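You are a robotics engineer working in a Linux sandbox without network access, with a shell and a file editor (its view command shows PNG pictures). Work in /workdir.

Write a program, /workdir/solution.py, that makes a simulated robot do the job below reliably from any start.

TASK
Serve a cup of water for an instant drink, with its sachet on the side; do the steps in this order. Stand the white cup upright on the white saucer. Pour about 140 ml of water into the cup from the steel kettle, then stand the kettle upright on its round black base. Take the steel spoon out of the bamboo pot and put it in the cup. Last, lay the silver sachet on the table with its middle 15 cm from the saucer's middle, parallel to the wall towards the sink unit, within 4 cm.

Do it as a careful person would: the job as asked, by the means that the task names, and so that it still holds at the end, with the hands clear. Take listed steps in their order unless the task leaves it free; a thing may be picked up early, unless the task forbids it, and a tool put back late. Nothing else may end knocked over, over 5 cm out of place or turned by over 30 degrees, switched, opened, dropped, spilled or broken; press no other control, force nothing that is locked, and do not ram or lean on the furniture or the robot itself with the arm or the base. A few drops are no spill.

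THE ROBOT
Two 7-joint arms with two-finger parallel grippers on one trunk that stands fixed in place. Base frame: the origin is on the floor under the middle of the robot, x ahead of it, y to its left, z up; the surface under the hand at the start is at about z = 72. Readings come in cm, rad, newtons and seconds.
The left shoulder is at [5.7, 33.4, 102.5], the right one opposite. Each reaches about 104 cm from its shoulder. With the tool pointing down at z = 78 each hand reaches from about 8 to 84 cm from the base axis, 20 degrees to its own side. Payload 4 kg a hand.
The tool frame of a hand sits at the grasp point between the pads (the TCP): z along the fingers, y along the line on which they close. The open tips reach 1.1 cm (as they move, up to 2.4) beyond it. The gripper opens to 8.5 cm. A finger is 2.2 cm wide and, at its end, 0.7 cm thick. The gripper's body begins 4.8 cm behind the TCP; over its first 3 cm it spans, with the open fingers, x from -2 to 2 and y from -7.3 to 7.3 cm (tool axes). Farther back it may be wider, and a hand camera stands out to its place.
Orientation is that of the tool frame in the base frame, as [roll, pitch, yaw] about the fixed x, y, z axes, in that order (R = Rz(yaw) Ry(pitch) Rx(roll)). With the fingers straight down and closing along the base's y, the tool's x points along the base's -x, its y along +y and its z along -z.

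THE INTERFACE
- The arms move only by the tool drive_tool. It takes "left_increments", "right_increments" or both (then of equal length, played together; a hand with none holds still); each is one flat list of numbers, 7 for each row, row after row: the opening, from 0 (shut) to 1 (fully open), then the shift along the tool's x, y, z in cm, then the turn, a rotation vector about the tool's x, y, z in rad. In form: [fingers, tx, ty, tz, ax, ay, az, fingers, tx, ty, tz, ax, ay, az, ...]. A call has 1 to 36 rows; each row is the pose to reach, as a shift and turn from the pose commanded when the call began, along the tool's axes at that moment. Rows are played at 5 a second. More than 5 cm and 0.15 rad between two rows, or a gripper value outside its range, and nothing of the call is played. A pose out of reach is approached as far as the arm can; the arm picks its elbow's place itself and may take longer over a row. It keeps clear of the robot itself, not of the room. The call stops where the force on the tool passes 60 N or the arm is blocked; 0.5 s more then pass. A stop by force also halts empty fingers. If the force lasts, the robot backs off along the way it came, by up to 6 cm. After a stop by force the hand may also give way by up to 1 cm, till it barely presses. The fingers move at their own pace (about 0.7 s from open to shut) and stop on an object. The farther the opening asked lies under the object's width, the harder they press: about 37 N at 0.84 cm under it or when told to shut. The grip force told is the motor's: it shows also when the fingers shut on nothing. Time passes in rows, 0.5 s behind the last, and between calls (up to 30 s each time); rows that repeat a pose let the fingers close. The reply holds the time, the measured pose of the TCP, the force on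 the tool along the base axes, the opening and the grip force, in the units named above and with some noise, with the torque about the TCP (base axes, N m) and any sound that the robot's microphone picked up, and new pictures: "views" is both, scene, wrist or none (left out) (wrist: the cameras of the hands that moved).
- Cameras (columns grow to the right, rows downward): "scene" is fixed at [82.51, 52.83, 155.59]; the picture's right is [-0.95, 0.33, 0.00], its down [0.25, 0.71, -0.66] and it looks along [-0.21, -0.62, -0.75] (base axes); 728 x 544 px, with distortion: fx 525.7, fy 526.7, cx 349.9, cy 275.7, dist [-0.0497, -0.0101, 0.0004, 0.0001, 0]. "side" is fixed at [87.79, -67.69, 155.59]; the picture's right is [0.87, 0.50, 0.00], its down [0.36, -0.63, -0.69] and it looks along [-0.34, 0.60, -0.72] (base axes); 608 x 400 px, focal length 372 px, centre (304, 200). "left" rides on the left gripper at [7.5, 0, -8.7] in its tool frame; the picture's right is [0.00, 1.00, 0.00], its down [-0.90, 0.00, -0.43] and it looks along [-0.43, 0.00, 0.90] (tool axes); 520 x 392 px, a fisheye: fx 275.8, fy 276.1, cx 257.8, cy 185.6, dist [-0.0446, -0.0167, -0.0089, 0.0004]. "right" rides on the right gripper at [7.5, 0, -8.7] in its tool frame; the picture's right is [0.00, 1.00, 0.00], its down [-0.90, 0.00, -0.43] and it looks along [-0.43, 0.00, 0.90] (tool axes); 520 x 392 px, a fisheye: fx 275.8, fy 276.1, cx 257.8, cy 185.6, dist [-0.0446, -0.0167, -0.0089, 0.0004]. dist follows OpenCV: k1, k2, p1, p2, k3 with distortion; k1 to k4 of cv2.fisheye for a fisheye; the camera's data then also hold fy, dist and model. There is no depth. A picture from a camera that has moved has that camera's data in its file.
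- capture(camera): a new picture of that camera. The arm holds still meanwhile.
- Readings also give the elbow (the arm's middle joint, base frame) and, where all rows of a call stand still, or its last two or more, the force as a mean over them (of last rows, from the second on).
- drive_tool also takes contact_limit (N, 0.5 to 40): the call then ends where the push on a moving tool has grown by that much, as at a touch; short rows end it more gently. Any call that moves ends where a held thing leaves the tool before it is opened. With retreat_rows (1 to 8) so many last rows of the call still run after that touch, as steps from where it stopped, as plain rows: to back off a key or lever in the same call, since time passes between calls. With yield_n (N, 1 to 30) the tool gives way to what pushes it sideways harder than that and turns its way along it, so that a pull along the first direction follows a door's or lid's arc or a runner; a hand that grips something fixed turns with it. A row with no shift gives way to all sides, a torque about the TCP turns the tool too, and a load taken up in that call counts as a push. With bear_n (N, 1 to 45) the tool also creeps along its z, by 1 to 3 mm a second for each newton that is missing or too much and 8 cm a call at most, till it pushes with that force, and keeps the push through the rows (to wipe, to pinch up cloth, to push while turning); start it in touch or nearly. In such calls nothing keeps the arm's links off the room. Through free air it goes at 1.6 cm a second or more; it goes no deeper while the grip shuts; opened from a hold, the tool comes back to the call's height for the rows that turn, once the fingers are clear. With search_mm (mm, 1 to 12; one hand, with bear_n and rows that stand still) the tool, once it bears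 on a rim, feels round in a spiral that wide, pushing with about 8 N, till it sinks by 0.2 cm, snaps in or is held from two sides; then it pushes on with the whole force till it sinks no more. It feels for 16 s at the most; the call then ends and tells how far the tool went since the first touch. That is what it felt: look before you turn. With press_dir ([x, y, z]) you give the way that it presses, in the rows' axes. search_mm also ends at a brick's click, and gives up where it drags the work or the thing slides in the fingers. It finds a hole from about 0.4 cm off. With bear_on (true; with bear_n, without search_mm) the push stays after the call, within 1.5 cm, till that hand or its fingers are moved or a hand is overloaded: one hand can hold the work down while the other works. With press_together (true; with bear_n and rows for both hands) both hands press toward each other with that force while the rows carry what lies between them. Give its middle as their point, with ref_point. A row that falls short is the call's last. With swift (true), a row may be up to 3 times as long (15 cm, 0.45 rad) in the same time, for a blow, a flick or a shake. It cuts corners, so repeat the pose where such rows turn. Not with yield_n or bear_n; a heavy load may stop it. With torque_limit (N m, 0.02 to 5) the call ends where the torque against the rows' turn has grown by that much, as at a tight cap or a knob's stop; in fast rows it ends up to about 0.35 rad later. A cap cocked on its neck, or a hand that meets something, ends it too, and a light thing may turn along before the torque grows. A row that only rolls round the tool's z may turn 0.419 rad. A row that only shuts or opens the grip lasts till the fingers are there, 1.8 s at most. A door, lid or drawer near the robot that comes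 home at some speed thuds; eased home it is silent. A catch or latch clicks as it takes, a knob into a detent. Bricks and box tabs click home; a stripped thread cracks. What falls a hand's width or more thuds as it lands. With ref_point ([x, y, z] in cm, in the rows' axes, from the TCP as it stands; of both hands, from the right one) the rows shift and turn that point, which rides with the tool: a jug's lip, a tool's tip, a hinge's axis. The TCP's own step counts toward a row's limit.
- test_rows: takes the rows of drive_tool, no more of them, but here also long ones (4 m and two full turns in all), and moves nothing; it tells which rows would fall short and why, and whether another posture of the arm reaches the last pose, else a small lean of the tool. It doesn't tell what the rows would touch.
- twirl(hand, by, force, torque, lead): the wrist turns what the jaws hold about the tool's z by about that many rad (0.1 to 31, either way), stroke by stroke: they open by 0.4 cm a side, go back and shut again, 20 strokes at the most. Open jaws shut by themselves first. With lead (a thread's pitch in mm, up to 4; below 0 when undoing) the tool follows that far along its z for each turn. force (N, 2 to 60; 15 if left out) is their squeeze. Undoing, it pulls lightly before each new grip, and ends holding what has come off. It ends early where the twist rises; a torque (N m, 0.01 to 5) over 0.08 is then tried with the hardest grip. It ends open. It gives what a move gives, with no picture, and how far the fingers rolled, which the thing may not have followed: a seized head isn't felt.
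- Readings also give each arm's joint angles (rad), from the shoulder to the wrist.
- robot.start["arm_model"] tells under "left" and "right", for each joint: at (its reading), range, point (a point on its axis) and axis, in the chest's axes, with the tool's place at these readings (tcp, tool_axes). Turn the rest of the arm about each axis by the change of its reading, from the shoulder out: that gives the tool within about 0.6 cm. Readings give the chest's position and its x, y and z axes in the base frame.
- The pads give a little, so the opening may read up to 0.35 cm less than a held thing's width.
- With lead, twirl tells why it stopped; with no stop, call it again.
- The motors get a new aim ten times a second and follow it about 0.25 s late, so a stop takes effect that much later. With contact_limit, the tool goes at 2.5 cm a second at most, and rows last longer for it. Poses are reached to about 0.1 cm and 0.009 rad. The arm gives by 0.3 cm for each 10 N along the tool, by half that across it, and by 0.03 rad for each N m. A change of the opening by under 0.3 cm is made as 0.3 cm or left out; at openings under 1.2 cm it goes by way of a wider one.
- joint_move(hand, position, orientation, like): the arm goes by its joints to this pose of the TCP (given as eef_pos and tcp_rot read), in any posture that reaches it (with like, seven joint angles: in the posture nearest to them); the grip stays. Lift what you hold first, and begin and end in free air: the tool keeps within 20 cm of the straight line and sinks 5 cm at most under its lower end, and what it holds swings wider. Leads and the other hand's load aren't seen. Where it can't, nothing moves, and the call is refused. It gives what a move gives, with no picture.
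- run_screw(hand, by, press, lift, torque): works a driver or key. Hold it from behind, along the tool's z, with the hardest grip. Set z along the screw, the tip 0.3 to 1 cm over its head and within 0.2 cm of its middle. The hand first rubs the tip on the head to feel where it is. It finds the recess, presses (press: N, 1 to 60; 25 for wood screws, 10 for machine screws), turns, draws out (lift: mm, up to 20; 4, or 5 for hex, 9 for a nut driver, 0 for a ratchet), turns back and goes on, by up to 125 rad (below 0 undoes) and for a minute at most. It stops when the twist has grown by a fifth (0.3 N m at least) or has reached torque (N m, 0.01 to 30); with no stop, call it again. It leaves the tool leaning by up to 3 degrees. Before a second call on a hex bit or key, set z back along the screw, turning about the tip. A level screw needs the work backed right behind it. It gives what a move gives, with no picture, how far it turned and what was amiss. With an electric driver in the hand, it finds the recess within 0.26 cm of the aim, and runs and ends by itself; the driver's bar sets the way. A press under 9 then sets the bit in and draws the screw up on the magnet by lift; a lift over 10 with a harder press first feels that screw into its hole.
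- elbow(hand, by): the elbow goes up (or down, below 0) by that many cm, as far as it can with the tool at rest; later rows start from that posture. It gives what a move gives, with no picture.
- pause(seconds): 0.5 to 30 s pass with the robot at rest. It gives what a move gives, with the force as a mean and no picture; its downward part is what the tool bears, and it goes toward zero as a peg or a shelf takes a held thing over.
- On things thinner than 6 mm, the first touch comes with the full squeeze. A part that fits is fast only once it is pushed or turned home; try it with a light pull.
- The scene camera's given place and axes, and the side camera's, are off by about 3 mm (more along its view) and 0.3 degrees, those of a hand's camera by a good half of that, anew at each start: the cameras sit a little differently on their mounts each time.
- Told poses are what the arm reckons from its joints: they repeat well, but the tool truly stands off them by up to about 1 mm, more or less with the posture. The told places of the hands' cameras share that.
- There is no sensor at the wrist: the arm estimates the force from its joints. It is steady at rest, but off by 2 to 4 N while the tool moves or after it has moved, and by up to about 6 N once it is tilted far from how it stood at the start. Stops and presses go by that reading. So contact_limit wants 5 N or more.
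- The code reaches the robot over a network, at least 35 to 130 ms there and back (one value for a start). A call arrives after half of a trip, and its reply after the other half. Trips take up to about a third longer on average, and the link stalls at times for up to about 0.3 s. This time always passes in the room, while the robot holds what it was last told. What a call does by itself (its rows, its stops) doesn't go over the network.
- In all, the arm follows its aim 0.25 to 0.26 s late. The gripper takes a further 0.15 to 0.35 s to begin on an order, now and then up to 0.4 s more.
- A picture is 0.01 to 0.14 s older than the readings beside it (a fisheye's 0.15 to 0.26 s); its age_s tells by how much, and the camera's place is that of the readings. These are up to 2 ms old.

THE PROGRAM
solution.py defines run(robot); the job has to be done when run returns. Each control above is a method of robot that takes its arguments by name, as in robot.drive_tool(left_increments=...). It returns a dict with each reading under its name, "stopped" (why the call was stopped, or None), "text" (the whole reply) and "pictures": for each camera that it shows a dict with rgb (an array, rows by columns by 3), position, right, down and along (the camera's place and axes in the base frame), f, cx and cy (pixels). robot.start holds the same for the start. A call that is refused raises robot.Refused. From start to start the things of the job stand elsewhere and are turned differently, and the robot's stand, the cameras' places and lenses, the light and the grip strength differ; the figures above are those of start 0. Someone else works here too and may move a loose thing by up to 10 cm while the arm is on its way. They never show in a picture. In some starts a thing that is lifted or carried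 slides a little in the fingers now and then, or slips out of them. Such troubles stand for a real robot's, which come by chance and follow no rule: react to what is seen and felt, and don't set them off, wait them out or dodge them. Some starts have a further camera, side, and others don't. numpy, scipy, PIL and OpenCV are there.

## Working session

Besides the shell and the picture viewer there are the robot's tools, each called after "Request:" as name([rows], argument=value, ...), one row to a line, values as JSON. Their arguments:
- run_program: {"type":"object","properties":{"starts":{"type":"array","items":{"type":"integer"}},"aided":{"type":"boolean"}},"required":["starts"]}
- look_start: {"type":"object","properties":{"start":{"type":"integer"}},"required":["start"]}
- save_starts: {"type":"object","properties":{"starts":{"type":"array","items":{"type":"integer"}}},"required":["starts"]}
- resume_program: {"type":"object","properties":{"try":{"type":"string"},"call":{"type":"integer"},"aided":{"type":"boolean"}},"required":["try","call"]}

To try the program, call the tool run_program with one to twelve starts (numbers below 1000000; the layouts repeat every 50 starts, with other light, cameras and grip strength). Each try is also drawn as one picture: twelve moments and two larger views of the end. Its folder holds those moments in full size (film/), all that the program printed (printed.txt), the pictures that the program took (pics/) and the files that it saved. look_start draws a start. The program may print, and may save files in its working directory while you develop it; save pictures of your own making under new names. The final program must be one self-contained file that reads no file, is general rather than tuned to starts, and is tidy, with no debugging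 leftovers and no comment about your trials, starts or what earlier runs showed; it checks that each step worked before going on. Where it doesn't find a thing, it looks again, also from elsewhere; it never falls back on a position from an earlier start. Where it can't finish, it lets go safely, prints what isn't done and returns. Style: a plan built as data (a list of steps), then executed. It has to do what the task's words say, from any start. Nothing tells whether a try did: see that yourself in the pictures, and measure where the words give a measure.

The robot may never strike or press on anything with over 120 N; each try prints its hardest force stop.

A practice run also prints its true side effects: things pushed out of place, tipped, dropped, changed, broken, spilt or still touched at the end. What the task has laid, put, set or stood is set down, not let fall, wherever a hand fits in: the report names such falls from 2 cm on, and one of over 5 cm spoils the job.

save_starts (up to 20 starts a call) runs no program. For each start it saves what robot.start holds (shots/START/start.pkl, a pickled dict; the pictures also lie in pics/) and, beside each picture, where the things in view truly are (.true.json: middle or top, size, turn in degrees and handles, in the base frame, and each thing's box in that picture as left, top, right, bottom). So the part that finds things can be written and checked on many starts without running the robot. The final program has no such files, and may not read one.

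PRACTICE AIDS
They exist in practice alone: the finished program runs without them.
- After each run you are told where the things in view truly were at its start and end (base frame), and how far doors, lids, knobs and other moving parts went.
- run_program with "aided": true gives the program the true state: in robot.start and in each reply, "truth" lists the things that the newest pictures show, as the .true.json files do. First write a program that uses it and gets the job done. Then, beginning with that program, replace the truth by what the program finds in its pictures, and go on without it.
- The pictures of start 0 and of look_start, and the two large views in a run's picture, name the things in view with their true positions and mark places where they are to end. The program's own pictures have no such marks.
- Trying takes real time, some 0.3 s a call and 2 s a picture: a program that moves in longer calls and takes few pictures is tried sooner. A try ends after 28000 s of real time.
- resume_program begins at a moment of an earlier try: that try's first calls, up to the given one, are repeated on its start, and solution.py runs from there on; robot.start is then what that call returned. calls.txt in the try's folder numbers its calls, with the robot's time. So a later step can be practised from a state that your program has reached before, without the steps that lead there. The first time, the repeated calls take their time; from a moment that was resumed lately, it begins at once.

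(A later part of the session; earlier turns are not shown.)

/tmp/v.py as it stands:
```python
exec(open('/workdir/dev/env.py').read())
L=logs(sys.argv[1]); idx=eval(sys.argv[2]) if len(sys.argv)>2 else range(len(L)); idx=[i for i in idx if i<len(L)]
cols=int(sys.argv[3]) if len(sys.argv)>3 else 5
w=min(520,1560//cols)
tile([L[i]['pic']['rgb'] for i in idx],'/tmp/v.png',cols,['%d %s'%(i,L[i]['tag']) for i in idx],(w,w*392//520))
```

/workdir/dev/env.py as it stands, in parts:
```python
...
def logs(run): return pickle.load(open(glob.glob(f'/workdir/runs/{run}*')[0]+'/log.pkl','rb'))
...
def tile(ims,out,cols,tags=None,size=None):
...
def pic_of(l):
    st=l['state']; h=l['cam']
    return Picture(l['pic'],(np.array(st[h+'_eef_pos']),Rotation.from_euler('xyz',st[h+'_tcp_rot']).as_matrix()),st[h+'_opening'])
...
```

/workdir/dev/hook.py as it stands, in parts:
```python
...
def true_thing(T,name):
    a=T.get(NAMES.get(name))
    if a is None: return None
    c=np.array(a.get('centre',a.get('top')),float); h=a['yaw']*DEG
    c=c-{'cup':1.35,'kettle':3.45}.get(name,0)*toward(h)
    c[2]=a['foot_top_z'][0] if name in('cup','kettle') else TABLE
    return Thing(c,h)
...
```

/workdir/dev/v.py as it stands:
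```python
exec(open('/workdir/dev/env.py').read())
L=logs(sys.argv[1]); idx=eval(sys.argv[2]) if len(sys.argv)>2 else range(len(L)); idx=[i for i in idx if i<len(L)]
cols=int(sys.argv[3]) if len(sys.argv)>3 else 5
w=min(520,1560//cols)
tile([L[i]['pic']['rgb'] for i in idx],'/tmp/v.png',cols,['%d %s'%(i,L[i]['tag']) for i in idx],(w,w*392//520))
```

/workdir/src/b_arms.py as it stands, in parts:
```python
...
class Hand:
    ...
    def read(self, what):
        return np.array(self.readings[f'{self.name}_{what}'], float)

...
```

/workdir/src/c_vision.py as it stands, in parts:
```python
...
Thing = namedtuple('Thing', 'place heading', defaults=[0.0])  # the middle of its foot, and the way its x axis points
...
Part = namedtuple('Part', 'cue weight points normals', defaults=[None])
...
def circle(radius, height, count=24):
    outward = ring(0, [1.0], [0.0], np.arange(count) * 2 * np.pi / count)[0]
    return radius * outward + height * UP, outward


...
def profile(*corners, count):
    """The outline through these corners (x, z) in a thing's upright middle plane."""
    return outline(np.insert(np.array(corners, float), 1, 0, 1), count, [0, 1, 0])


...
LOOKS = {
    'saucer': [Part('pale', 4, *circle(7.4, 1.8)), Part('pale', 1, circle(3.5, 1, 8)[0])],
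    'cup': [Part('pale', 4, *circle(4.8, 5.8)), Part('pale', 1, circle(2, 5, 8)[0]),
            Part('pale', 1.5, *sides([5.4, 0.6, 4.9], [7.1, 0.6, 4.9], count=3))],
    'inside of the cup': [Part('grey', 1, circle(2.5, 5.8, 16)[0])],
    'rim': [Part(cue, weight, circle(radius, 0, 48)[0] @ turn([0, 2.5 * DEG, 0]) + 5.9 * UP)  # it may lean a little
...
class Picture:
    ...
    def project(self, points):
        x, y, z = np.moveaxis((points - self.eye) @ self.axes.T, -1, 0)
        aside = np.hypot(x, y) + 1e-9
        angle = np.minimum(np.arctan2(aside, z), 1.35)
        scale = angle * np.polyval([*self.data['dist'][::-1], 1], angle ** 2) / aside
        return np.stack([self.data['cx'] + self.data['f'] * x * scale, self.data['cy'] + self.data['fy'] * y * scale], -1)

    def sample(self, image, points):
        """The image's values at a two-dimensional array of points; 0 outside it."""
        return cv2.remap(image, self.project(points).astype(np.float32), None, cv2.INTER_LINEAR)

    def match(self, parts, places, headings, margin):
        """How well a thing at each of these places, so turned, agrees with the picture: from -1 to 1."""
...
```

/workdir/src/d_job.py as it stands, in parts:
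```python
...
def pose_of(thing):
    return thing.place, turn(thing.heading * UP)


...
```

Request:
run_program(starts=[7,40,22,25], aided=true)

```text
start 7: the program ran to its end; ended at 354 s after 215 calls; force stops 0; side effects: none; picture: runs/028_start7/film.png
truly, at the start (base frame, cm): cup middle [34.4, 21.7, 75.0], turned 70.0 degrees; saucer middle [31.3, 0.6, 72.9], turned -90.0 degrees; electric kettle middle [40.5, -26.8, 82.9], turned 44.0 degrees; kettle base top [77.0, -28.7, 73.6], turned -156.0 degrees; spoon middle [58.7, 16.1, 79.9], turned 142.0 degrees; drink sachet middle [89.0, -9.5, 72.5], turned -140.0 degrees; pale worktable top top [57.7, -14.0, 72.0], turned -90.0 degrees; kettle switch middle [45.6, -21.8, 93.7], turned to 0.0 degrees (shut 0.0, open 14.0); kettle lid middle [38.0, -29.3, 92.6], turned to -0.0 degrees (shut 0.0, open 78.0); bamboo pot middle [60.0, 15.0, 77.0], turned -90.0 degrees
truly, at the end (base frame, cm): cup middle [31.5, 1.6, 75.5], turned 73.0 degrees; saucer middle [31.3, 0.6, 72.9], turned -90.0 degrees; electric kettle middle [40.5, -26.8, 82.9], turned 44.0 degrees; kettle base top [77.0, -28.7, 73.6], turned -156.0 degrees; spoon middle [58.7, 16.1, 79.9], turned 142.0 degrees; drink sachet middle [50.8, -4.9, 72.5], turned 129.0 degrees; pale worktable top top [57.7, -14.0, 72.0], turned -90.0 degrees; kettle lid middle [38.0, -29.3, 92.6], turned to -0.0 degrees (shut 0.0, open 78.0); bamboo pot middle [60.0, 15.0, 77.0], turned -90.0 degrees; tear strip middle [47.6, -7.4, 72.5], turned 129.0 degrees; kettle switch middle [45.6, -21.8, 93.7], turned to 0.0 degrees (shut 0.0, open 14.0); mug middle [73.0, -52.0, 76.7], turned -150.0 degrees; kitchen scale middle [62.0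, -75.0, 72.9], turned -90.0 degrees
truly, parts that move: kettle switch turns from 0 (shut) to 14 (open) degrees: 0 at the start, 0 to 0 on the way, 0 at the end; kettle lid turns from 0 (shut) to 78 (open) degrees: -0 at the start, -0 to -0 on the way, -0 at the end; kitchen scale tare button slides from 0 (shut) to 2 (open) mm: -0 at the start, -0 to -0 on the way, -0 at the end
Trouble while trying to make room at the kettle's base: the left fingers closed to 5.7 cm.
Trouble while trying to make room at the kettle's base: left hand: stopped in row 3 (left hand): the held thing left the tool; the commanded pose is now the measured one.
Trouble while trying to make room at the kettle's base: left hand: stopped in row 2 (left hand): the held thing left the tool; the commanded pose is now the measured one.
  held#21 cup 0.31 err 0.3
  see#26 kettle off 1.4 sc 0.44 err 1.4 3
Trouble while trying to pour the water into the cup: the kettle has moved.
  filled False ['0', '0', '0']
  see#31 kettle off 1.3 sc 0.45 err 1.3 3
Trouble while trying to pour the water into the cup: the kettle has moved.
  filled False ['0', '0', '0']
  see#36 kettle off 1.3 sc 0.47 err 1.2 3
Trouble while trying to pour the water into the cup: the kettle has moved.
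  filled False ['0', '0', '0']
  see#41 kettle off 2.3 sc 0.40 err 2.2 5
Trouble while trying to pour the water into the cup: the kettle has moved.
  filled False ['0', '0', '0']
TROUBLE in 3 step failed

start 40: the program ran to its end; ended at 743 s after 454 calls; force stops 0; side effects: cup tipped; spilled 158 ml or g; cup is still touched; spoon is still touched; something was spilt; picture: runs/028_start40/film.png
truly, at the start (base frame, cm): cup middle [60.2, 39.4, 75.0], turned 166.0 degrees; saucer middle [51.2, 6.5, 72.9], turned -90.0 degrees; electric kettle middle [52.9, -19.1, 82.9], turned -59.0 degrees; kettle base top [87.7, -25.2, 73.6], turned -17.0 degrees; spoon middle [73.7, 21.1, 79.9], turned 142.0 degrees; drink sachet middle [92.0, -14.2, 73.4], turned 173.0 degrees; pale worktable top top [72.7, -9.0, 72.0], turned -90.0 degrees; kettle lid middle [51.1, -16.1, 92.6], turned to -0.0 degrees (shut 0.0, open 78.0); kettle switch middle [56.5, -25.3, 93.7], turned to 0.0 degrees (shut 0.0, open 14.0); bamboo pot middle [75.0, 20.0, 77.0], turned -90.0 degrees
truly, at the end (base frame, cm): cup middle [48.7, 5.3, 101.5], turned 139.0 degrees; saucer middle [51.2, 6.5, 72.9], turned -90.0 degrees; electric kettle middle [85.8, -22.0, 84.5], turned 119.0 degrees; kettle base top [87.6, -25.1, 73.6], turned -17.0 degrees; spoon middle [46.8, 3.5, 96.0], turned 47.0 degrees; drink sachet middle [50.7, -8.2, 72.5], turned -128.0 degrees; pale worktable top top [72.7, -9.0, 72.0], turned -90.0 degrees; tear strip middle [53.9, -10.7, 72.5], turned -128.0 degrees; bamboo pot middle [75.2, 19.9, 77.0], turned -89.0 degrees; kettle switch middle [82.4, -15.8, 95.4], turned to 0.0 degrees (shut 0.0, open 14.0)
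truly, parts that move: kettle lid turns from 0 (shut) to 78 (open) degrees: -0 at the start, -0 to -0 on the way, -0 at the end; kettle switch turns from 0 (shut) to 14 (open) degrees: 0 at the start, 0 to 0 on the way, 0 at the end; kitchen scale tare button slides from 0 (shut) to 2 (open) mm: -0 at the start, -0 to -0 on the way, -0 at the end
  see#9 sachet off inf sc 0.15 err 28.9 90
  see#10 sachet off inf sc 0.23 err 29.8 43
  see#18 sachet off 6.9 sc 0.95 err 0.1 0
  held#25 cup 0.35 err 0.2
  see#27 saucer off inf sc 0.42 err 0.2 0
  held#33 kettle 0.33 err 0.2
  pinch r-0 t-0.9 y1 sp [ 0.1  0.3 -0. ] g2.6/34
  water from 71.4 deg: 21 36 50 60 73 85 96 104 116 123 139
  filled True ['146']
  held#72 kettle 0.33 err 0.2
  on base 0.48
Trouble while trying to put the spoon in the cup: left hand: stopped in row 11 (left hand): the held thing left the tool; the commanded pose is now the measured one.
  see#80 stirring spoon off inf sc 0.20 err -1.0 0
  see#81 stirring spoon off inf sc 0.10 err -1.0 0
  see#83 leaning spoon off inf sc 0.25 err 11.9 26
  see#84 leaning spoon off inf sc 0.42 err 11.7 44
  see#92 spoon off 1.0 sc 0.86 err 1.3 0
Trouble while trying to put the spoon in the cup: left hand: stopped in row 5 (left hand): the held thing left the tool; the commanded pose is now the measured one.
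  see#93 stirring spoon off inf sc 0.21 err -1.0 0
  see#94 stirring spoon off inf sc 0.25 err -1.0 0
  see#96 leaning spoon off inf sc 0.27 err 10.8 30
  see#97 leaning spoon off inf sc 0.41 err 10.3 66
  see#98 saucer off 0.5 sc 0.63 err 0.1 0
  see#105 spoon off 1.2 sc 0.81 err 1.5 0
  see#106 stirring spoon off 1.6 sc 1.00 err -1.0 0

start 22: the program ran to its end; ended at 455 s after 280 calls; force stops 0; side effects: cup tipped; spilled 145 ml or g; cup is still touched; spoon was dropped, not set down; something was spilt; picture: runs/028_start22/film.png
truly, at the start (base frame, cm): cup middle [33.7, 26.4, 75.0], turned 149.0 degrees; saucer middle [35.9, -0.5, 72.9], turned -90.0 degrees; electric kettle middle [37.3, -32.5, 82.9], turned -149.0 degrees; kettle base top [85.4, -21.1, 73.6], turned -172.0 degrees; spoon middle [58.7, 16.1, 79.9], turned 142.0 degrees; drink sachet middle [84.3, -4.2, 72.5], turned -162.0 degrees; pale worktable top top [57.7, -14.0, 72.0], turned -90.0 degrees; kettle lid middle [40.3, -30.7, 92.6], turned to -0.0 degrees (shut 0.0, open 78.0); kettle switch middle [31.2, -36.2, 93.7], turned to 0.0 degrees (shut 0.0, open 14.0); bamboo pot middle [60.0, 15.0, 77.0], turned -90.0 degrees; kettle base middle [85.4, -21.1, 73.2], turned -172.0 degrees
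truly, at the end (base frame, cm): cup middle [34.8, 2.3, 101.4], turned 177.0 degrees; saucer middle [35.9, -0.5, 72.9], turned -90.0 degrees; electric kettle middle [82.6, -19.6, 84.5], turned 149.0 degrees; kettle base top [85.4, -21.1, 73.6], turned -172.0 degrees; spoon middle [43.9, 3.4, 73.4], turned 13.0 degrees; drink sachet middle [35.8, -15.1, 72.5], turned -162.0 degrees; pale worktable top top [57.7, -14.0, 72.0], turned -90.0 degrees; tear strip middle [37.1, -19.0, 72.5], turned -162.0 degrees; bamboo pot middle [60.0, 15.0, 77.0], turned -90.0 degrees; mug middle [73.0, -52.0, 76.7], turned -150.0 degrees; kitchen scale middle [62.0, -75.0, 72.9], turned -90.0 degrees; kettle switch middle [76.5, -15.9, 95.3], turned to 0.0 degrees (shut 0.0, open 14.0)
truly, parts that move: kettle lid turns from 0 (shut) to 78 (open) degrees: -0 at the start, -0 to -0 on the way, -0 at the end; kettle switch turns from 0 (shut) to 14 (open) degrees: 0 at the start, 0 to 0 on the way, 0 at the end; kitchen scale tare button slides from 0 (shut) to 2 (open) mm: -0 at the start, -0 to -0 on the way, -0 at the end
  held#12 cup 0.31 err 0.2
  held#19 kettle 0.53 err 0.2
  pinch r0 t-0.9 y0 sp [ 0.1  0.2 -0.1] g2.6/38
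  water from 73.0 deg: 44 60 71 96 106 123 136
  filled True ['144']
  held#56 kettle 0.49 err 0.1
  on base 0.38

start 25: the program ran to its end; ended at 500 s after 301 calls; force stops 0; side effects: cup tipped; spilled 145 ml or g; cup is still touched; something was spilt; picture: runs/028_start25/film.png
truly, at the start (base frame, cm): cup middle [42.5, 37.9, 75.0], turned -165.0 degrees; saucer middle [44.9, 9.5, 72.9], turned -90.0 degrees; electric kettle middle [56.9, -24.5, 82.9], turned -14.0 degrees; kettle base top [91.5, -12.2, 73.6], turned 121.0 degrees; spoon middle [73.7, 26.1, 79.9], turned 142.0 degrees; drink sachet middle [84.5, 27.1, 72.5], turned 18.0 degrees; pale worktable top top [72.7, -4.0, 72.0], turned -90.0 degrees; kettle lid middle [53.5, -23.6, 92.6], turned to -0.0 degrees (shut 0.0, open 78.0); kettle switch middle [63.8, -26.2, 93.7], turned to 0.0 degrees (shut 0.0, open 14.0); bamboo pot middle [75.0, 25.0, 77.0], turned -90.0 degrees
truly, at the end (base frame, cm): cup middle [47.4, 0.3, 94.4], turned -153.0 degrees; saucer middle [44.9, 9.5, 72.9], turned -90.0 degrees; electric kettle middle [89.1, -9.7, 84.7], turned 130.0 degrees; kettle base top [91.4, -12.6, 73.6], turned 124.0 degrees; spoon middle [41.4, -1.0, 73.4], turned -117.0 degrees; drink sachet middle [44.9, -5.8, 72.5], turned 18.0 degrees; pale worktable top top [72.7, -4.0, 72.0], turned -90.0 degrees; tear strip middle [43.7, -1.9, 72.5], turned 18.0 degrees; kettle switch middle [84.6, -3.9, 95.5], turned to 0.0 degrees (shut 0.0, open 14.0); bamboo pot middle [75.0, 25.0, 77.0], turned -90.0 degrees; kitchen scale tare button middle [68.4, -70.5, 73.9], slid to -0.0 (shut 0.0, open 0.2)
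truly, parts that move: kettle lid turns from 0 (shut) to 78 (open) degrees: -0 at the start, -0 to -0 on the way, -0 at the end; kettle switch turns from 0 (shut) to 14 (open) degrees: 0 at the start, 0 to 0 on the way, 0 at the end; kitchen scale tare button slides from 0 (shut) to 2 (open) mm: -0 at the start, -0 to -0 on the way, -0 at the end
  held#11 cup 0.31 err 0.1
  held#18 kettle 0.30 err 0.4
  pinch r0 t-0.5 y1 sp [ 0.1  0.2 -0.4] g2.6/41
  water from 74.6 deg: 40 60 85 96 111 123 136
  filled True ['146']
  held#57 kettle 0.37 err 0.5
  see#58 kettle off 0.4 sc 0.62 err 0.7 1
  on base 0.40
  see#64 spoon off 0.4 sc 0.77 err 0.7 1
```

```bash
cd /workdir && export OMP_NUM_THREADS=1; python3 dev/v.py 028_start7 '[7,8,9,10,11,12,13,14,25,26,21,41]' 4; grep -nE " 1 l drive" runs/028_start7/trace.txt | sed -E 's/ M\[[^]]*\]//' | cut -c1-150 | head -60
```

```text
30:47.0 1 l drive p[42.81, 49.12, 103.77] F[1.3, -2.2, 0.7] g8.51/0 
35:68.0 1 l drive p[87.06, -7.14, 83.35] F[0.8, 0.8, -0.3] g8.51/0 
36:68.8 1 l drive p[87.01, -7.18, 83.34] F[0.4, 1.9, -2.1] g8.51/0 
37:69.9 1 l drive p[87.56, -7.91, 79.72] F[-0.2, 1.4, 0.9] g8.51/0 
39:71.0 1 l drive p[88.51, -9.02, 76.44] F[-1.3, -0.9, 2.7] g8.51/0 
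40:72.4 1 l drive p[88.51, -9.01, 74.44] F[0.1, 1.0, 0.9] g8.51/0 
41:74.1 1 l drive p[88.43, -9.06, 74.43] F[1.4, 2.3, 2.2] g5.68/0  | stopped in row 1 (left hand): the held thing left the tool; the commanded pose is
42:74.9 1 l drive p[88.44, -9.01, 74.41] F[-0.9, -0.2, 1.5] g5.68/0 
43:76.1 1 l drive p[88.44, -9.01, 74.4] F[-0.3, -0.4, 0.7] g7.68/0 
44:78.2 1 l drive p[84.96, -4.94, 82.84] F[0.0, 0.5, -0.8] g7.68/0 
46:84.1 1 l drive p[42.8, 49.03, 103.71] F[-0.6, -2.8, 1.4] g7.68/0 
56:108.8 1 l drive p[86.88, -7.52, 83.05] F[-0.7, 1.0, -2.1] g7.68/0 
57:109.5 1 l drive p[86.87, -7.53, 83.03] F[-1.3, 0.9, -1.2] g7.68/0 
58:111.0 1 l drive p[87.45, -8.22, 79.41] F[-1.8, 1.4, 0.8] g8.51/0 
60:112.1 1 l drive p[88.21, -9.42, 76.1] F[-1.3, 2.2, 0.9] g8.51/0 
61:113.5 1 l drive p[88.28, -9.35, 74.12] F[-2.0, -0.5, 2.1] g8.51/0 
62:115.4 1 l drive p[88.31, -9.33, 74.2] F[-3.8, 2.5, 2.5] g5.36/24 
63:116.8 1 l drive p[88.17, -9.27, 79.0] F[-1.8, -0.9, 0.7] g5.76/0  | stopped in row 3 (left hand): the held thing left the tool; the commanded pose 
64:118.0 1 l drive p[88.17, -9.28, 79.02] F[-2.0, -0.6, 0.4] g7.75/0 
65:120.2 1 l drive p[84.8, -5.01, 87.54] F[0.7, 2.7, 0.0] g7.75/0 
67:126.1 1 l drive p[42.84, 49.07, 103.89] F[-1.6, -0.5, -1.4] g7.75/0 
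77:149.8 1 l drive p[86.89, -7.66, 83.03] F[-1.3, 0.4, -0.3] g7.75/0 
78:150.8 1 l drive p[87.45, -8.48, 79.44] F[-1.0, 2.1, 1.8] g8.51/0 
80:151.8 1 l drive p[88.29, -9.55, 76.16] F[-1.5, 0.6, 0.9] g8.51/0 
81:153.2 1 l drive p[88.34, -9.54, 74.09] F[-2.7, 0.2, 0.4] g8.51/0 
82:155.0 1 l drive p[88.35, -9.55, 74.19] F[-2.2, 0.5, 0.5] g5.36/25 
83:156.3 1 l drive p[88.31, -9.53, 77.31] F[-2.2, 1.2, 1.0] g5.72/0  | stopped in row 2 (left hand): the held thing left the tool; the commanded pose 
84:157.5 1 l drive p[88.31, -9.53, 77.34] F[-2.0, 1.4, 1.1] g7.71/0 
85:159.7 1 l drive p[84.96, -5.32, 85.66] F[-2.3, 0.7, -0.9] g7.71/0 
98:189.1 1 l drive p[86.85, -8.02, 83.21] F[0.0, 0.7, -1.1] g7.71/0 
99:190.5 1 l drive p[87.45, -8.75, 79.52] F[-0.4, 0.3, 0.3] g8.51/0 
101:191.6 1 l drive p[88.28, -9.86, 76.2] F[-1.5, 2.5, 0.9] g8.51/0 
102:193.0 1 l drive p[88.32, -9.8, 74.22] F[-0.6, 1.2, 1.0] g8.51/0 
103:194.4 1 l drive p[88.33, -9.81, 74.27] F[-1.0, 0.3, 1.1] g5.87/6 
104:198.9 1 l drive p[51.46, -4.32, 75.68] F[-1.4, -0.4, -0.3] g5.87/6 
105:200.5 1 l drive p[51.51, -4.25, 74.25] F[-2.6, 0.4, 2.0] g5.93/6 
106:201.7 1 l drive p[51.51, -4.25, 74.24] F[-2.4, 0.1, 0.1] g8.51/0 
107:203.0 1 l drive p[53.33, -2.85, 83.09] F[-0.9, -2.9, 0.0] g8.51/0 
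```

View /tmp/v.png

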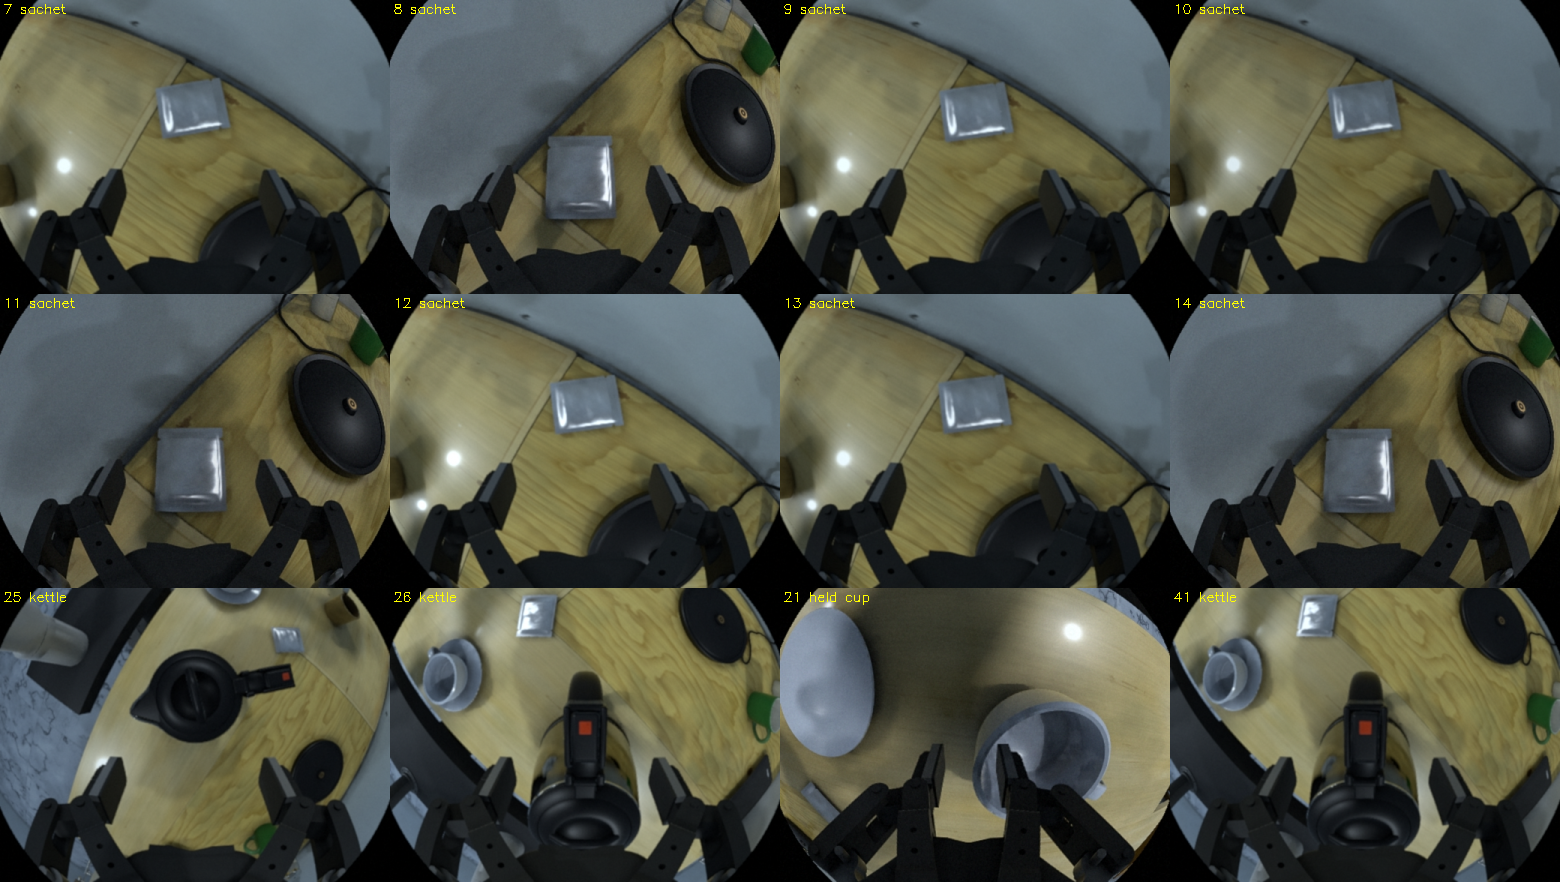

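```bash
cd /workdir && export OMP_NUM_THREADS=1 && cat > /tmp/h3.py <<'EOF'
exec(open('/workdir/dev/env.py').read())
ims=[];tags=[]
for run in ('028_start40','028_start22','028_start25'):
    for l in logs(run):
        if l['tag']=='held kettle':
            p=pic_of(l); k=Thing(*l['things']['kettle']); R=pose_of(k)[1]; parts=LOOKS['handle']
            for m in (0.7,):
              print(run,l['tag'],'%.2f'%p.match(parts,k.place[None],np.array([k.heading]),m)[0],end=' | ')
              for d in (0.5,1,2,3,5,8):
                sh=circle(d,0,16)[0]@R.T; s=p.match(parts,k.place+sh,np.full(16,k.heading),m); print('%g: %.2f..%.2f'%(d,s.min(),s.max()),end=' ')
              print()
            im=np.clip(l['pic']['rgb']*1.6,0,255).astype(np.uint8)
            for q in p.project(k.place+np.vstack([a.points for a in parts])@R.T): cv2.circle(im,tuple(q.astype(int)),2,(255,0,0),-1)
            if len(ims)<8 and (not tags or tags[-1]!=run) : ims+=[im,(p.cues['dark']+1)*127]; tags+=[run]*2
L=logs('028_start40')
for i in (7,8,9,10,17,18): ims.append(L[i]['pic']['rgb']); tags.append(i); print(i,L[i]['truth'].get('drink sachet',{}).get('centre'),L[i].get('things',{}).get('sachet'))
tile(ims,'/tmp/v.png',4,tags,(390,294))
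EOF
python3 /tmp/h3.py;  grep -nE " 1 r (drive|joint)" runs/028_start40/trace.txt | sed -E 's/ M\[[^]]*\]//' | cut -c1-190 | head -16
```

```text
028_start40 held kettle 0.33 | 0.5: 0.24..0.38 1: -0.06..0.39 2: -0.43..0.36 3: -0.42..0.34 5: -0.42..0.27 8: -0.21..0.22 
028_start40 held kettle 0.33 | 0.5: 0.32..0.43 1: -0.02..0.42 2: -0.45..0.37 3: -0.42..0.36 5: -0.31..0.27 8: -0.26..0.22 
028_start22 held kettle 0.53 | 0.5: 0.27..0.50 1: 0.03..0.46 2: -0.28..0.43 3: -0.50..0.36 5: -0.30..0.21 8: -0.31..0.17 
028_start22 held kettle 0.49 | 0.5: 0.31..0.56 1: 0.03..0.59 2: -0.18..0.50 3: -0.46..0.46 5: -0.23..0.15 8: -0.39..0.16 
028_start25 held kettle 0.30 | 0.5: 0.07..0.37 1: -0.04..0.42 2: -0.42..0.38 3: -0.44..0.37 5: -0.36..0.15 8: -0.16..0.20 
028_start25 held kettle 0.37 | 0.5: 0.03..0.41 1: -0.05..0.42 2: -0.45..0.36 3: -0.42..0.36 5: -0.45..0.19 8: -0.17..0.16 
7 [92.0, -14.2, 73.4] (array([ 91.85, -15.03,  72.  ]), np.float64(-0.11799999999999988))
8 [92.0, -14.2, 73.4] (array([ 91.96, -15.16,  72.  ]), np.float64(-0.11399999999999988))
9 [90.5, -12.7, 73.2] (array([74.53, -5.03, 72.  ]), np.float64(-0.11799999999999988))
10 [90.5, -12.7, 73.2] (array([74.53, -5.03, 72.  ]), np.float64(-0.11799999999999988))
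17 [90.5, -12.7, 73.2] (array([ 90.62, -13.63,  72.  ]), np.float64(-0.02400000000000002))
18 [79.6, -5.4, 72.5] (array([79.57, -5.91, 72.  ]), np.float64(0.07566666666666677))
34:63.2 1 r drive p[86.02, -18.79, 85.17] F[0.5, 0.3, -1.4] g8.53/0 
35:64.7 1 r drive p[86.02, -18.81, 85.08] F[0.5, -0.6, -0.9] g8.53/0 
37:71.6 1 r drive p[42.91, -49.1, 103.73] F[1.7, -0.8, -0.1] g8.53/0 
38:81.9 1 r drive p[88.15, -13.96, 84.14] F[-0.4, -1.1, -2.7] g8.53/0 
39:83.5 1 r drive p[88.15, -13.96, 84.14] F[-0.3, -1.2, -2.7] g8.53/0 
40:84.4 1 r drive p[89.02, -14.23, 80.63] F[0.2, -0.4, -1.3] g8.53/0 
42:86.1 1 r drive p[90.34, -14.7, 76.99] F[-0.1, -0.5, 0.4] g1.81/0 
43:88.2 1 r drive p[90.44, -14.63, 76.93] F[1.2, -1.2, 0.2] g1.81/0  | stopped in row 8 (right hand): the force on the tool changed by as much as was asked; the commanded pose now lies on th
44:95.6 1 r drive p[73.53, -4.93, 74.28] F[4.1, -4.7, 7.7] g1.81/1 
45:97.1 1 r drive p[70.3, -3.45, 83.49] F[0.4, -1.8, -2.4] g1.81/0 
46:99.0 1 r drive p[70.31, -2.5, 86.11] F[0.8, -1.4, -1.0] g8.53/0 
47:99.8 1 r drive p[70.26, -2.58, 86.04] F[1.3, -1.2, -0.7] g8.53/0 
49:101.2 1 r drive p[66.47, -0.35, 83.69] F[-0.5, -0.8, -0.4] g8.53/0 
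50:102.0 1 r drive p[66.47, -0.36, 83.65] F[-0.4, -0.8, -0.5] g8.53/0 
52:107.7 1 r drive p[42.99, -49.12, 103.07] F[0.2, -0.6, -1.4] g8.53/0 
53:109.2 1 r joint p[42.9, -49.08, 103.72] F[0.9, -0.4, -0.1] g8.53/0 
```

View /tmp/v.png

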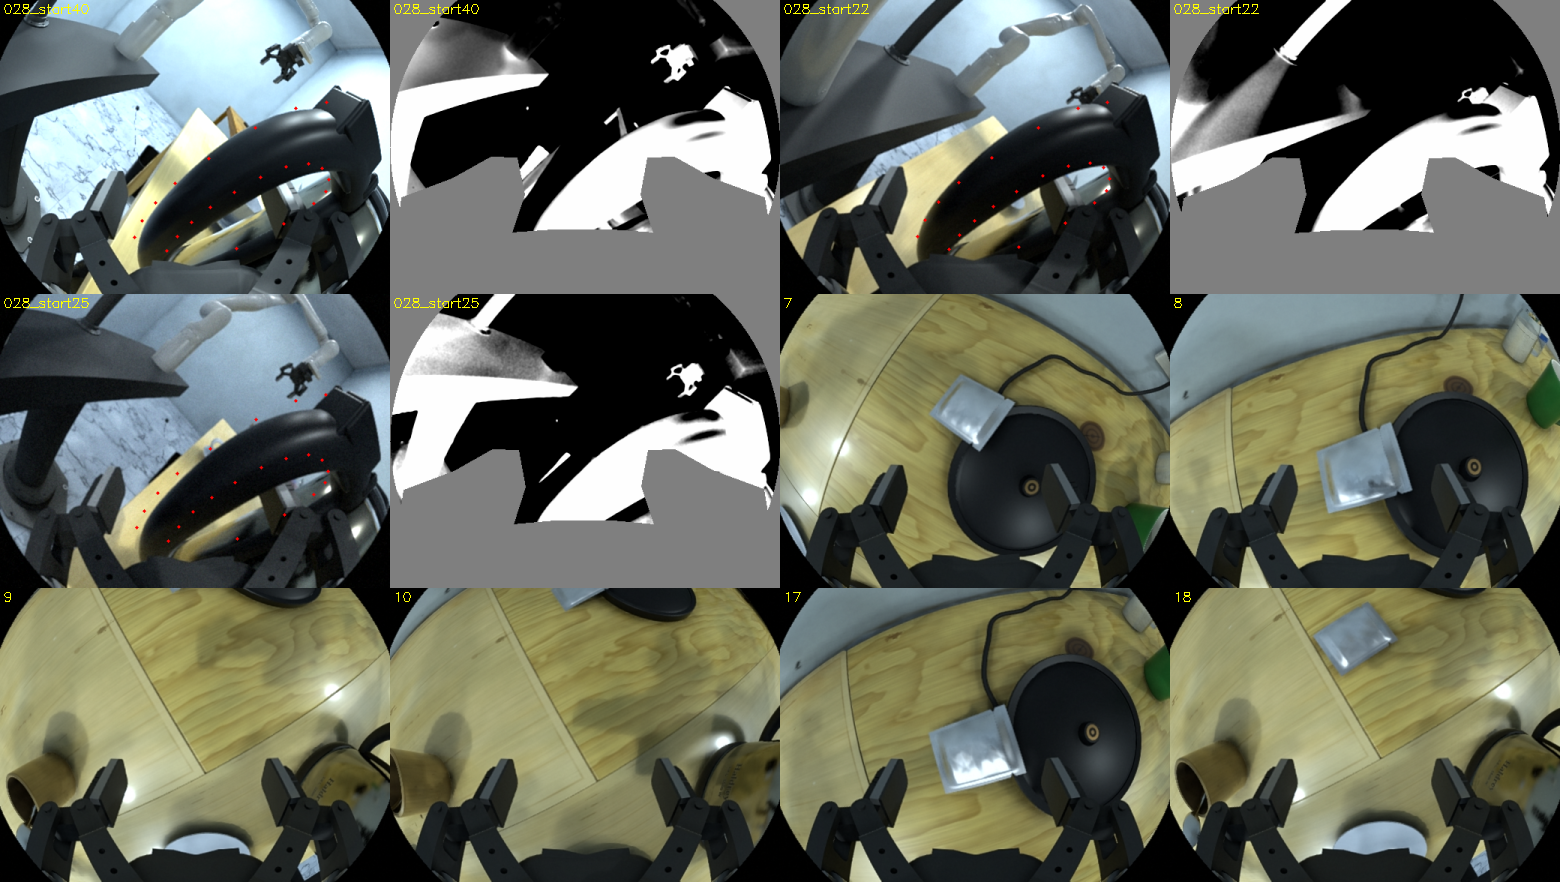

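```bash
cd /workdir && export OMP_NUM_THREADS=1 && cat > /tmp/h4.py <<'EOF'
exec(open('/workdir/dev/env.py').read())
pts,nrm=profile([13.2,8],[13.8,10.5],[13.9,13],[13.5,16],[12.2,18.6],count=8)
parts=[Part('dark',3,pts),Part('bare',2,pts+2.7*nrm)]
for run in ('028_start40','028_start22','028_start25'):
    for l in logs(run):
        if l['tag']=='held kettle':
            p=pic_of(l); k=Thing(*l['things']['kettle']); R=pose_of(k)[1]
            print(run,'%.2f'%p.match(parts,k.place[None],np.array([k.heading]),0)[0],end=' | ')
            for d in (0.5,1,2,3,5,8):
                sh=circle(d,0,16)[0]@R.T; s=p.match(parts,k.place+sh,np.full(16,k.heading),0); print('%g: %.2f..%.2f (%d)'%(d,s.min(),s.max(),(s>0.5).sum()),end=' ')
            print()
for run in ('028_start7','028_start40','028_start22','028_start25'):
    for i,l in enumerate(logs(run)):
        if l['tag']=='kettle' and 'electric kettle' in l['truth']:
            p=pic_of(l); k=true_thing(l['truth'],'kettle'); R=pose_of(k)[1]
            x,y=np.meshgrid(np.arange(8,14,0.05),np.arange(-2,2,0.05)); G=k.place+np.stack([x,y,22.2+0*x],-1)@R.T
            c=p.sample(p.rgb,G)+5; t=np.log(c[...,0]/c[...,1]); m=t>0.6
            if m.any(): print(run,i,'x %.2f..%.2f y %.2f..%.2f'%(x[m].min(),x[m].max(),y[m].min(),y[m].max()),np.median(c[m],0),'eye',(R.T@(p.eye-k.place)).round())
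EOF
python3 /tmp/h4.py
```

```text
028_start40 0.79 | 0.5: 0.63..0.90 (16) 1: 0.21..0.95 (13) 2: -0.30..1.00 (5) 3: -0.30..1.00 (2) 5: -0.24..0.97 (2) 8: -0.30..0.94 (1) 
028_start40 0.75 | 0.5: 0.72..0.90 (16) 1: 0.15..0.95 (13) 2: -0.34..1.00 (6) 3: -0.28..1.00 (2) 5: -0.32..1.00 (2) 8: -0.30..0.92 (1) 
028_start22 0.90 | 0.5: 0.78..0.90 (16) 1: 0.55..0.95 (16) 2: -0.31..1.00 (6) 3: -0.30..0.98 (3) 5: -0.53..1.00 (1) 8: -0.20..1.00 (1) 
028_start22 0.86 | 0.5: 0.78..0.90 (16) 1: 0.60..0.90 (16) 2: -0.30..1.00 (7) 3: -0.34..0.96 (3) 5: -0.50..1.00 (1) 8: -0.30..1.00 (1) 
028_start25 0.80 | 0.5: 0.63..0.90 (16) 1: -0.24..0.92 (11) 2: -0.35..0.97 (5) 3: -0.31..0.97 (2) 5: -0.29..0.95 (2) 8: -0.28..0.72 (1) 
028_start25 0.84 | 0.5: 0.58..0.90 (16) 1: -0.09..0.92 (12) 2: -0.35..0.90 (6) 3: -0.30..0.89 (2) 5: -0.33..0.92 (2) 8: -0.23..0.94 (1) 
028_start7 4 x 10.55..11.60 y -0.55..0.35 [101.89  46.48  34.93] eye [ 0. -0. 45.]
028_start7 25 x 10.55..11.65 y -0.50..0.40 [94.07 43.77 33.09] eye [-0. -0. 45.]
028_start7 26 x 10.80..11.80 y -0.35..0.50 [130.83  51.35  33.09] eye [15.  0. 35.]
028_start7 30 x 10.60..11.65 y -0.50..0.40 [95.58 43.83 32.74] eye [ 1.  1. 45.]
028_start7 31 x 10.75..11.70 y -0.35..0.50 [123.98  48.83  31.46] eye [15.  0. 35.]
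028_start7 35 x 10.55..11.65 y -0.50..0.40 [107.71  49.47  37.26] eye [ 1.  1. 45.]
028_start7 36 x 10.80..11.75 y -0.35..0.50 [126.27  49.45  32.06] eye [15.  0. 35.]
028_start7 40 x 10.55..11.55 y -0.50..0.40 [113.05  52.22  40.11] eye [ 1.  1. 45.]
028_start7 41 x 10.75..11.70 y -0.40..0.45 [125.65  48.91  31.92] eye [15.  0. 36.]
028_start40 4 x 10.80..11.85 y -0.40..0.45 [152.82  68.37  47.53] eye [ 0. -0. 45.]
028_start40 30 x 10.80..11.85 y -0.50..0.40 [151.81  67.24  47.36] eye [ 0.  0. 45.]
028_start40 31 x 10.85..11.85 y -0.40..0.40 [164.    67.62  45.38] eye [ 3.  0. 34.]
028_start40 32 x 10.90..11.95 y -0.50..0.40 [160.85  71.38  48.68] eye [ 0.  0. 45.]
028_start40 71 x 10.90..11.95 y -0.45..0.50 [149.23  65.56  44.34] eye [ 0. -1. 45.]
028_start40 73 x 10.90..11.80 y -0.40..0.45 [152.15  67.38  48.84] eye [ 5.  3. 44.]
028_start22 4 x 10.90..11.95 y -0.55..0.30 [107.64  47.42  33.91] eye [ 0. -0. 45.]
028_start22 16 x 10.80..11.80 y -0.55..0.35 [101.89  45.02  31.6 ] eye [ 0. -0. 45.]
028_start22 17 x 10.85..11.80 y -0.35..0.40 [90.58 37.31 25.78] eye [ 3. -0. 35.]
028_start22 18 x 10.80..11.90 y -0.50..0.45 [98.18 43.16 30.04] eye [-0.  0. 45.]
028_start22 55 x 10.75..11.90 y -0.55..0.40 [103.18  46.97  31.78] eye [ 0. -1. 45.]
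028_start22 57 x 10.80..11.75 y -0.45..0.40 [101.67  44.62  32.73] eye [ 5.  3. 44.]
028_start25 4 x 10.75..11.85 y -0.80..0.25 [104.28  47.93  33.93] eye [ 0. -0. 45.]
028_start25 15 x 10.55..11.80 y -0.80..0.25 [101.34  46.12  31.65] eye [ 0. -0. 45.]
028_start25 16 x 11.20..12.30 y -0.55..0.40 [79.46 33.02 21.25] eye [ 3. -0. 34.]
028_start25 17 x 11.15..12.25 y -0.60..0.30 [118.08  53.37  37.22] eye [-0.  0. 45.]
028_start25 56 x 11.10..12.15 y -0.75..0.15 [122.73  54.98  39.28] eye [ 0. -1. 45.]
028_start25 58 x 11.50..12.35 y -0.70..0.10 [105.52  48.67  36.47] eye [ 4.  5. 45.]
```

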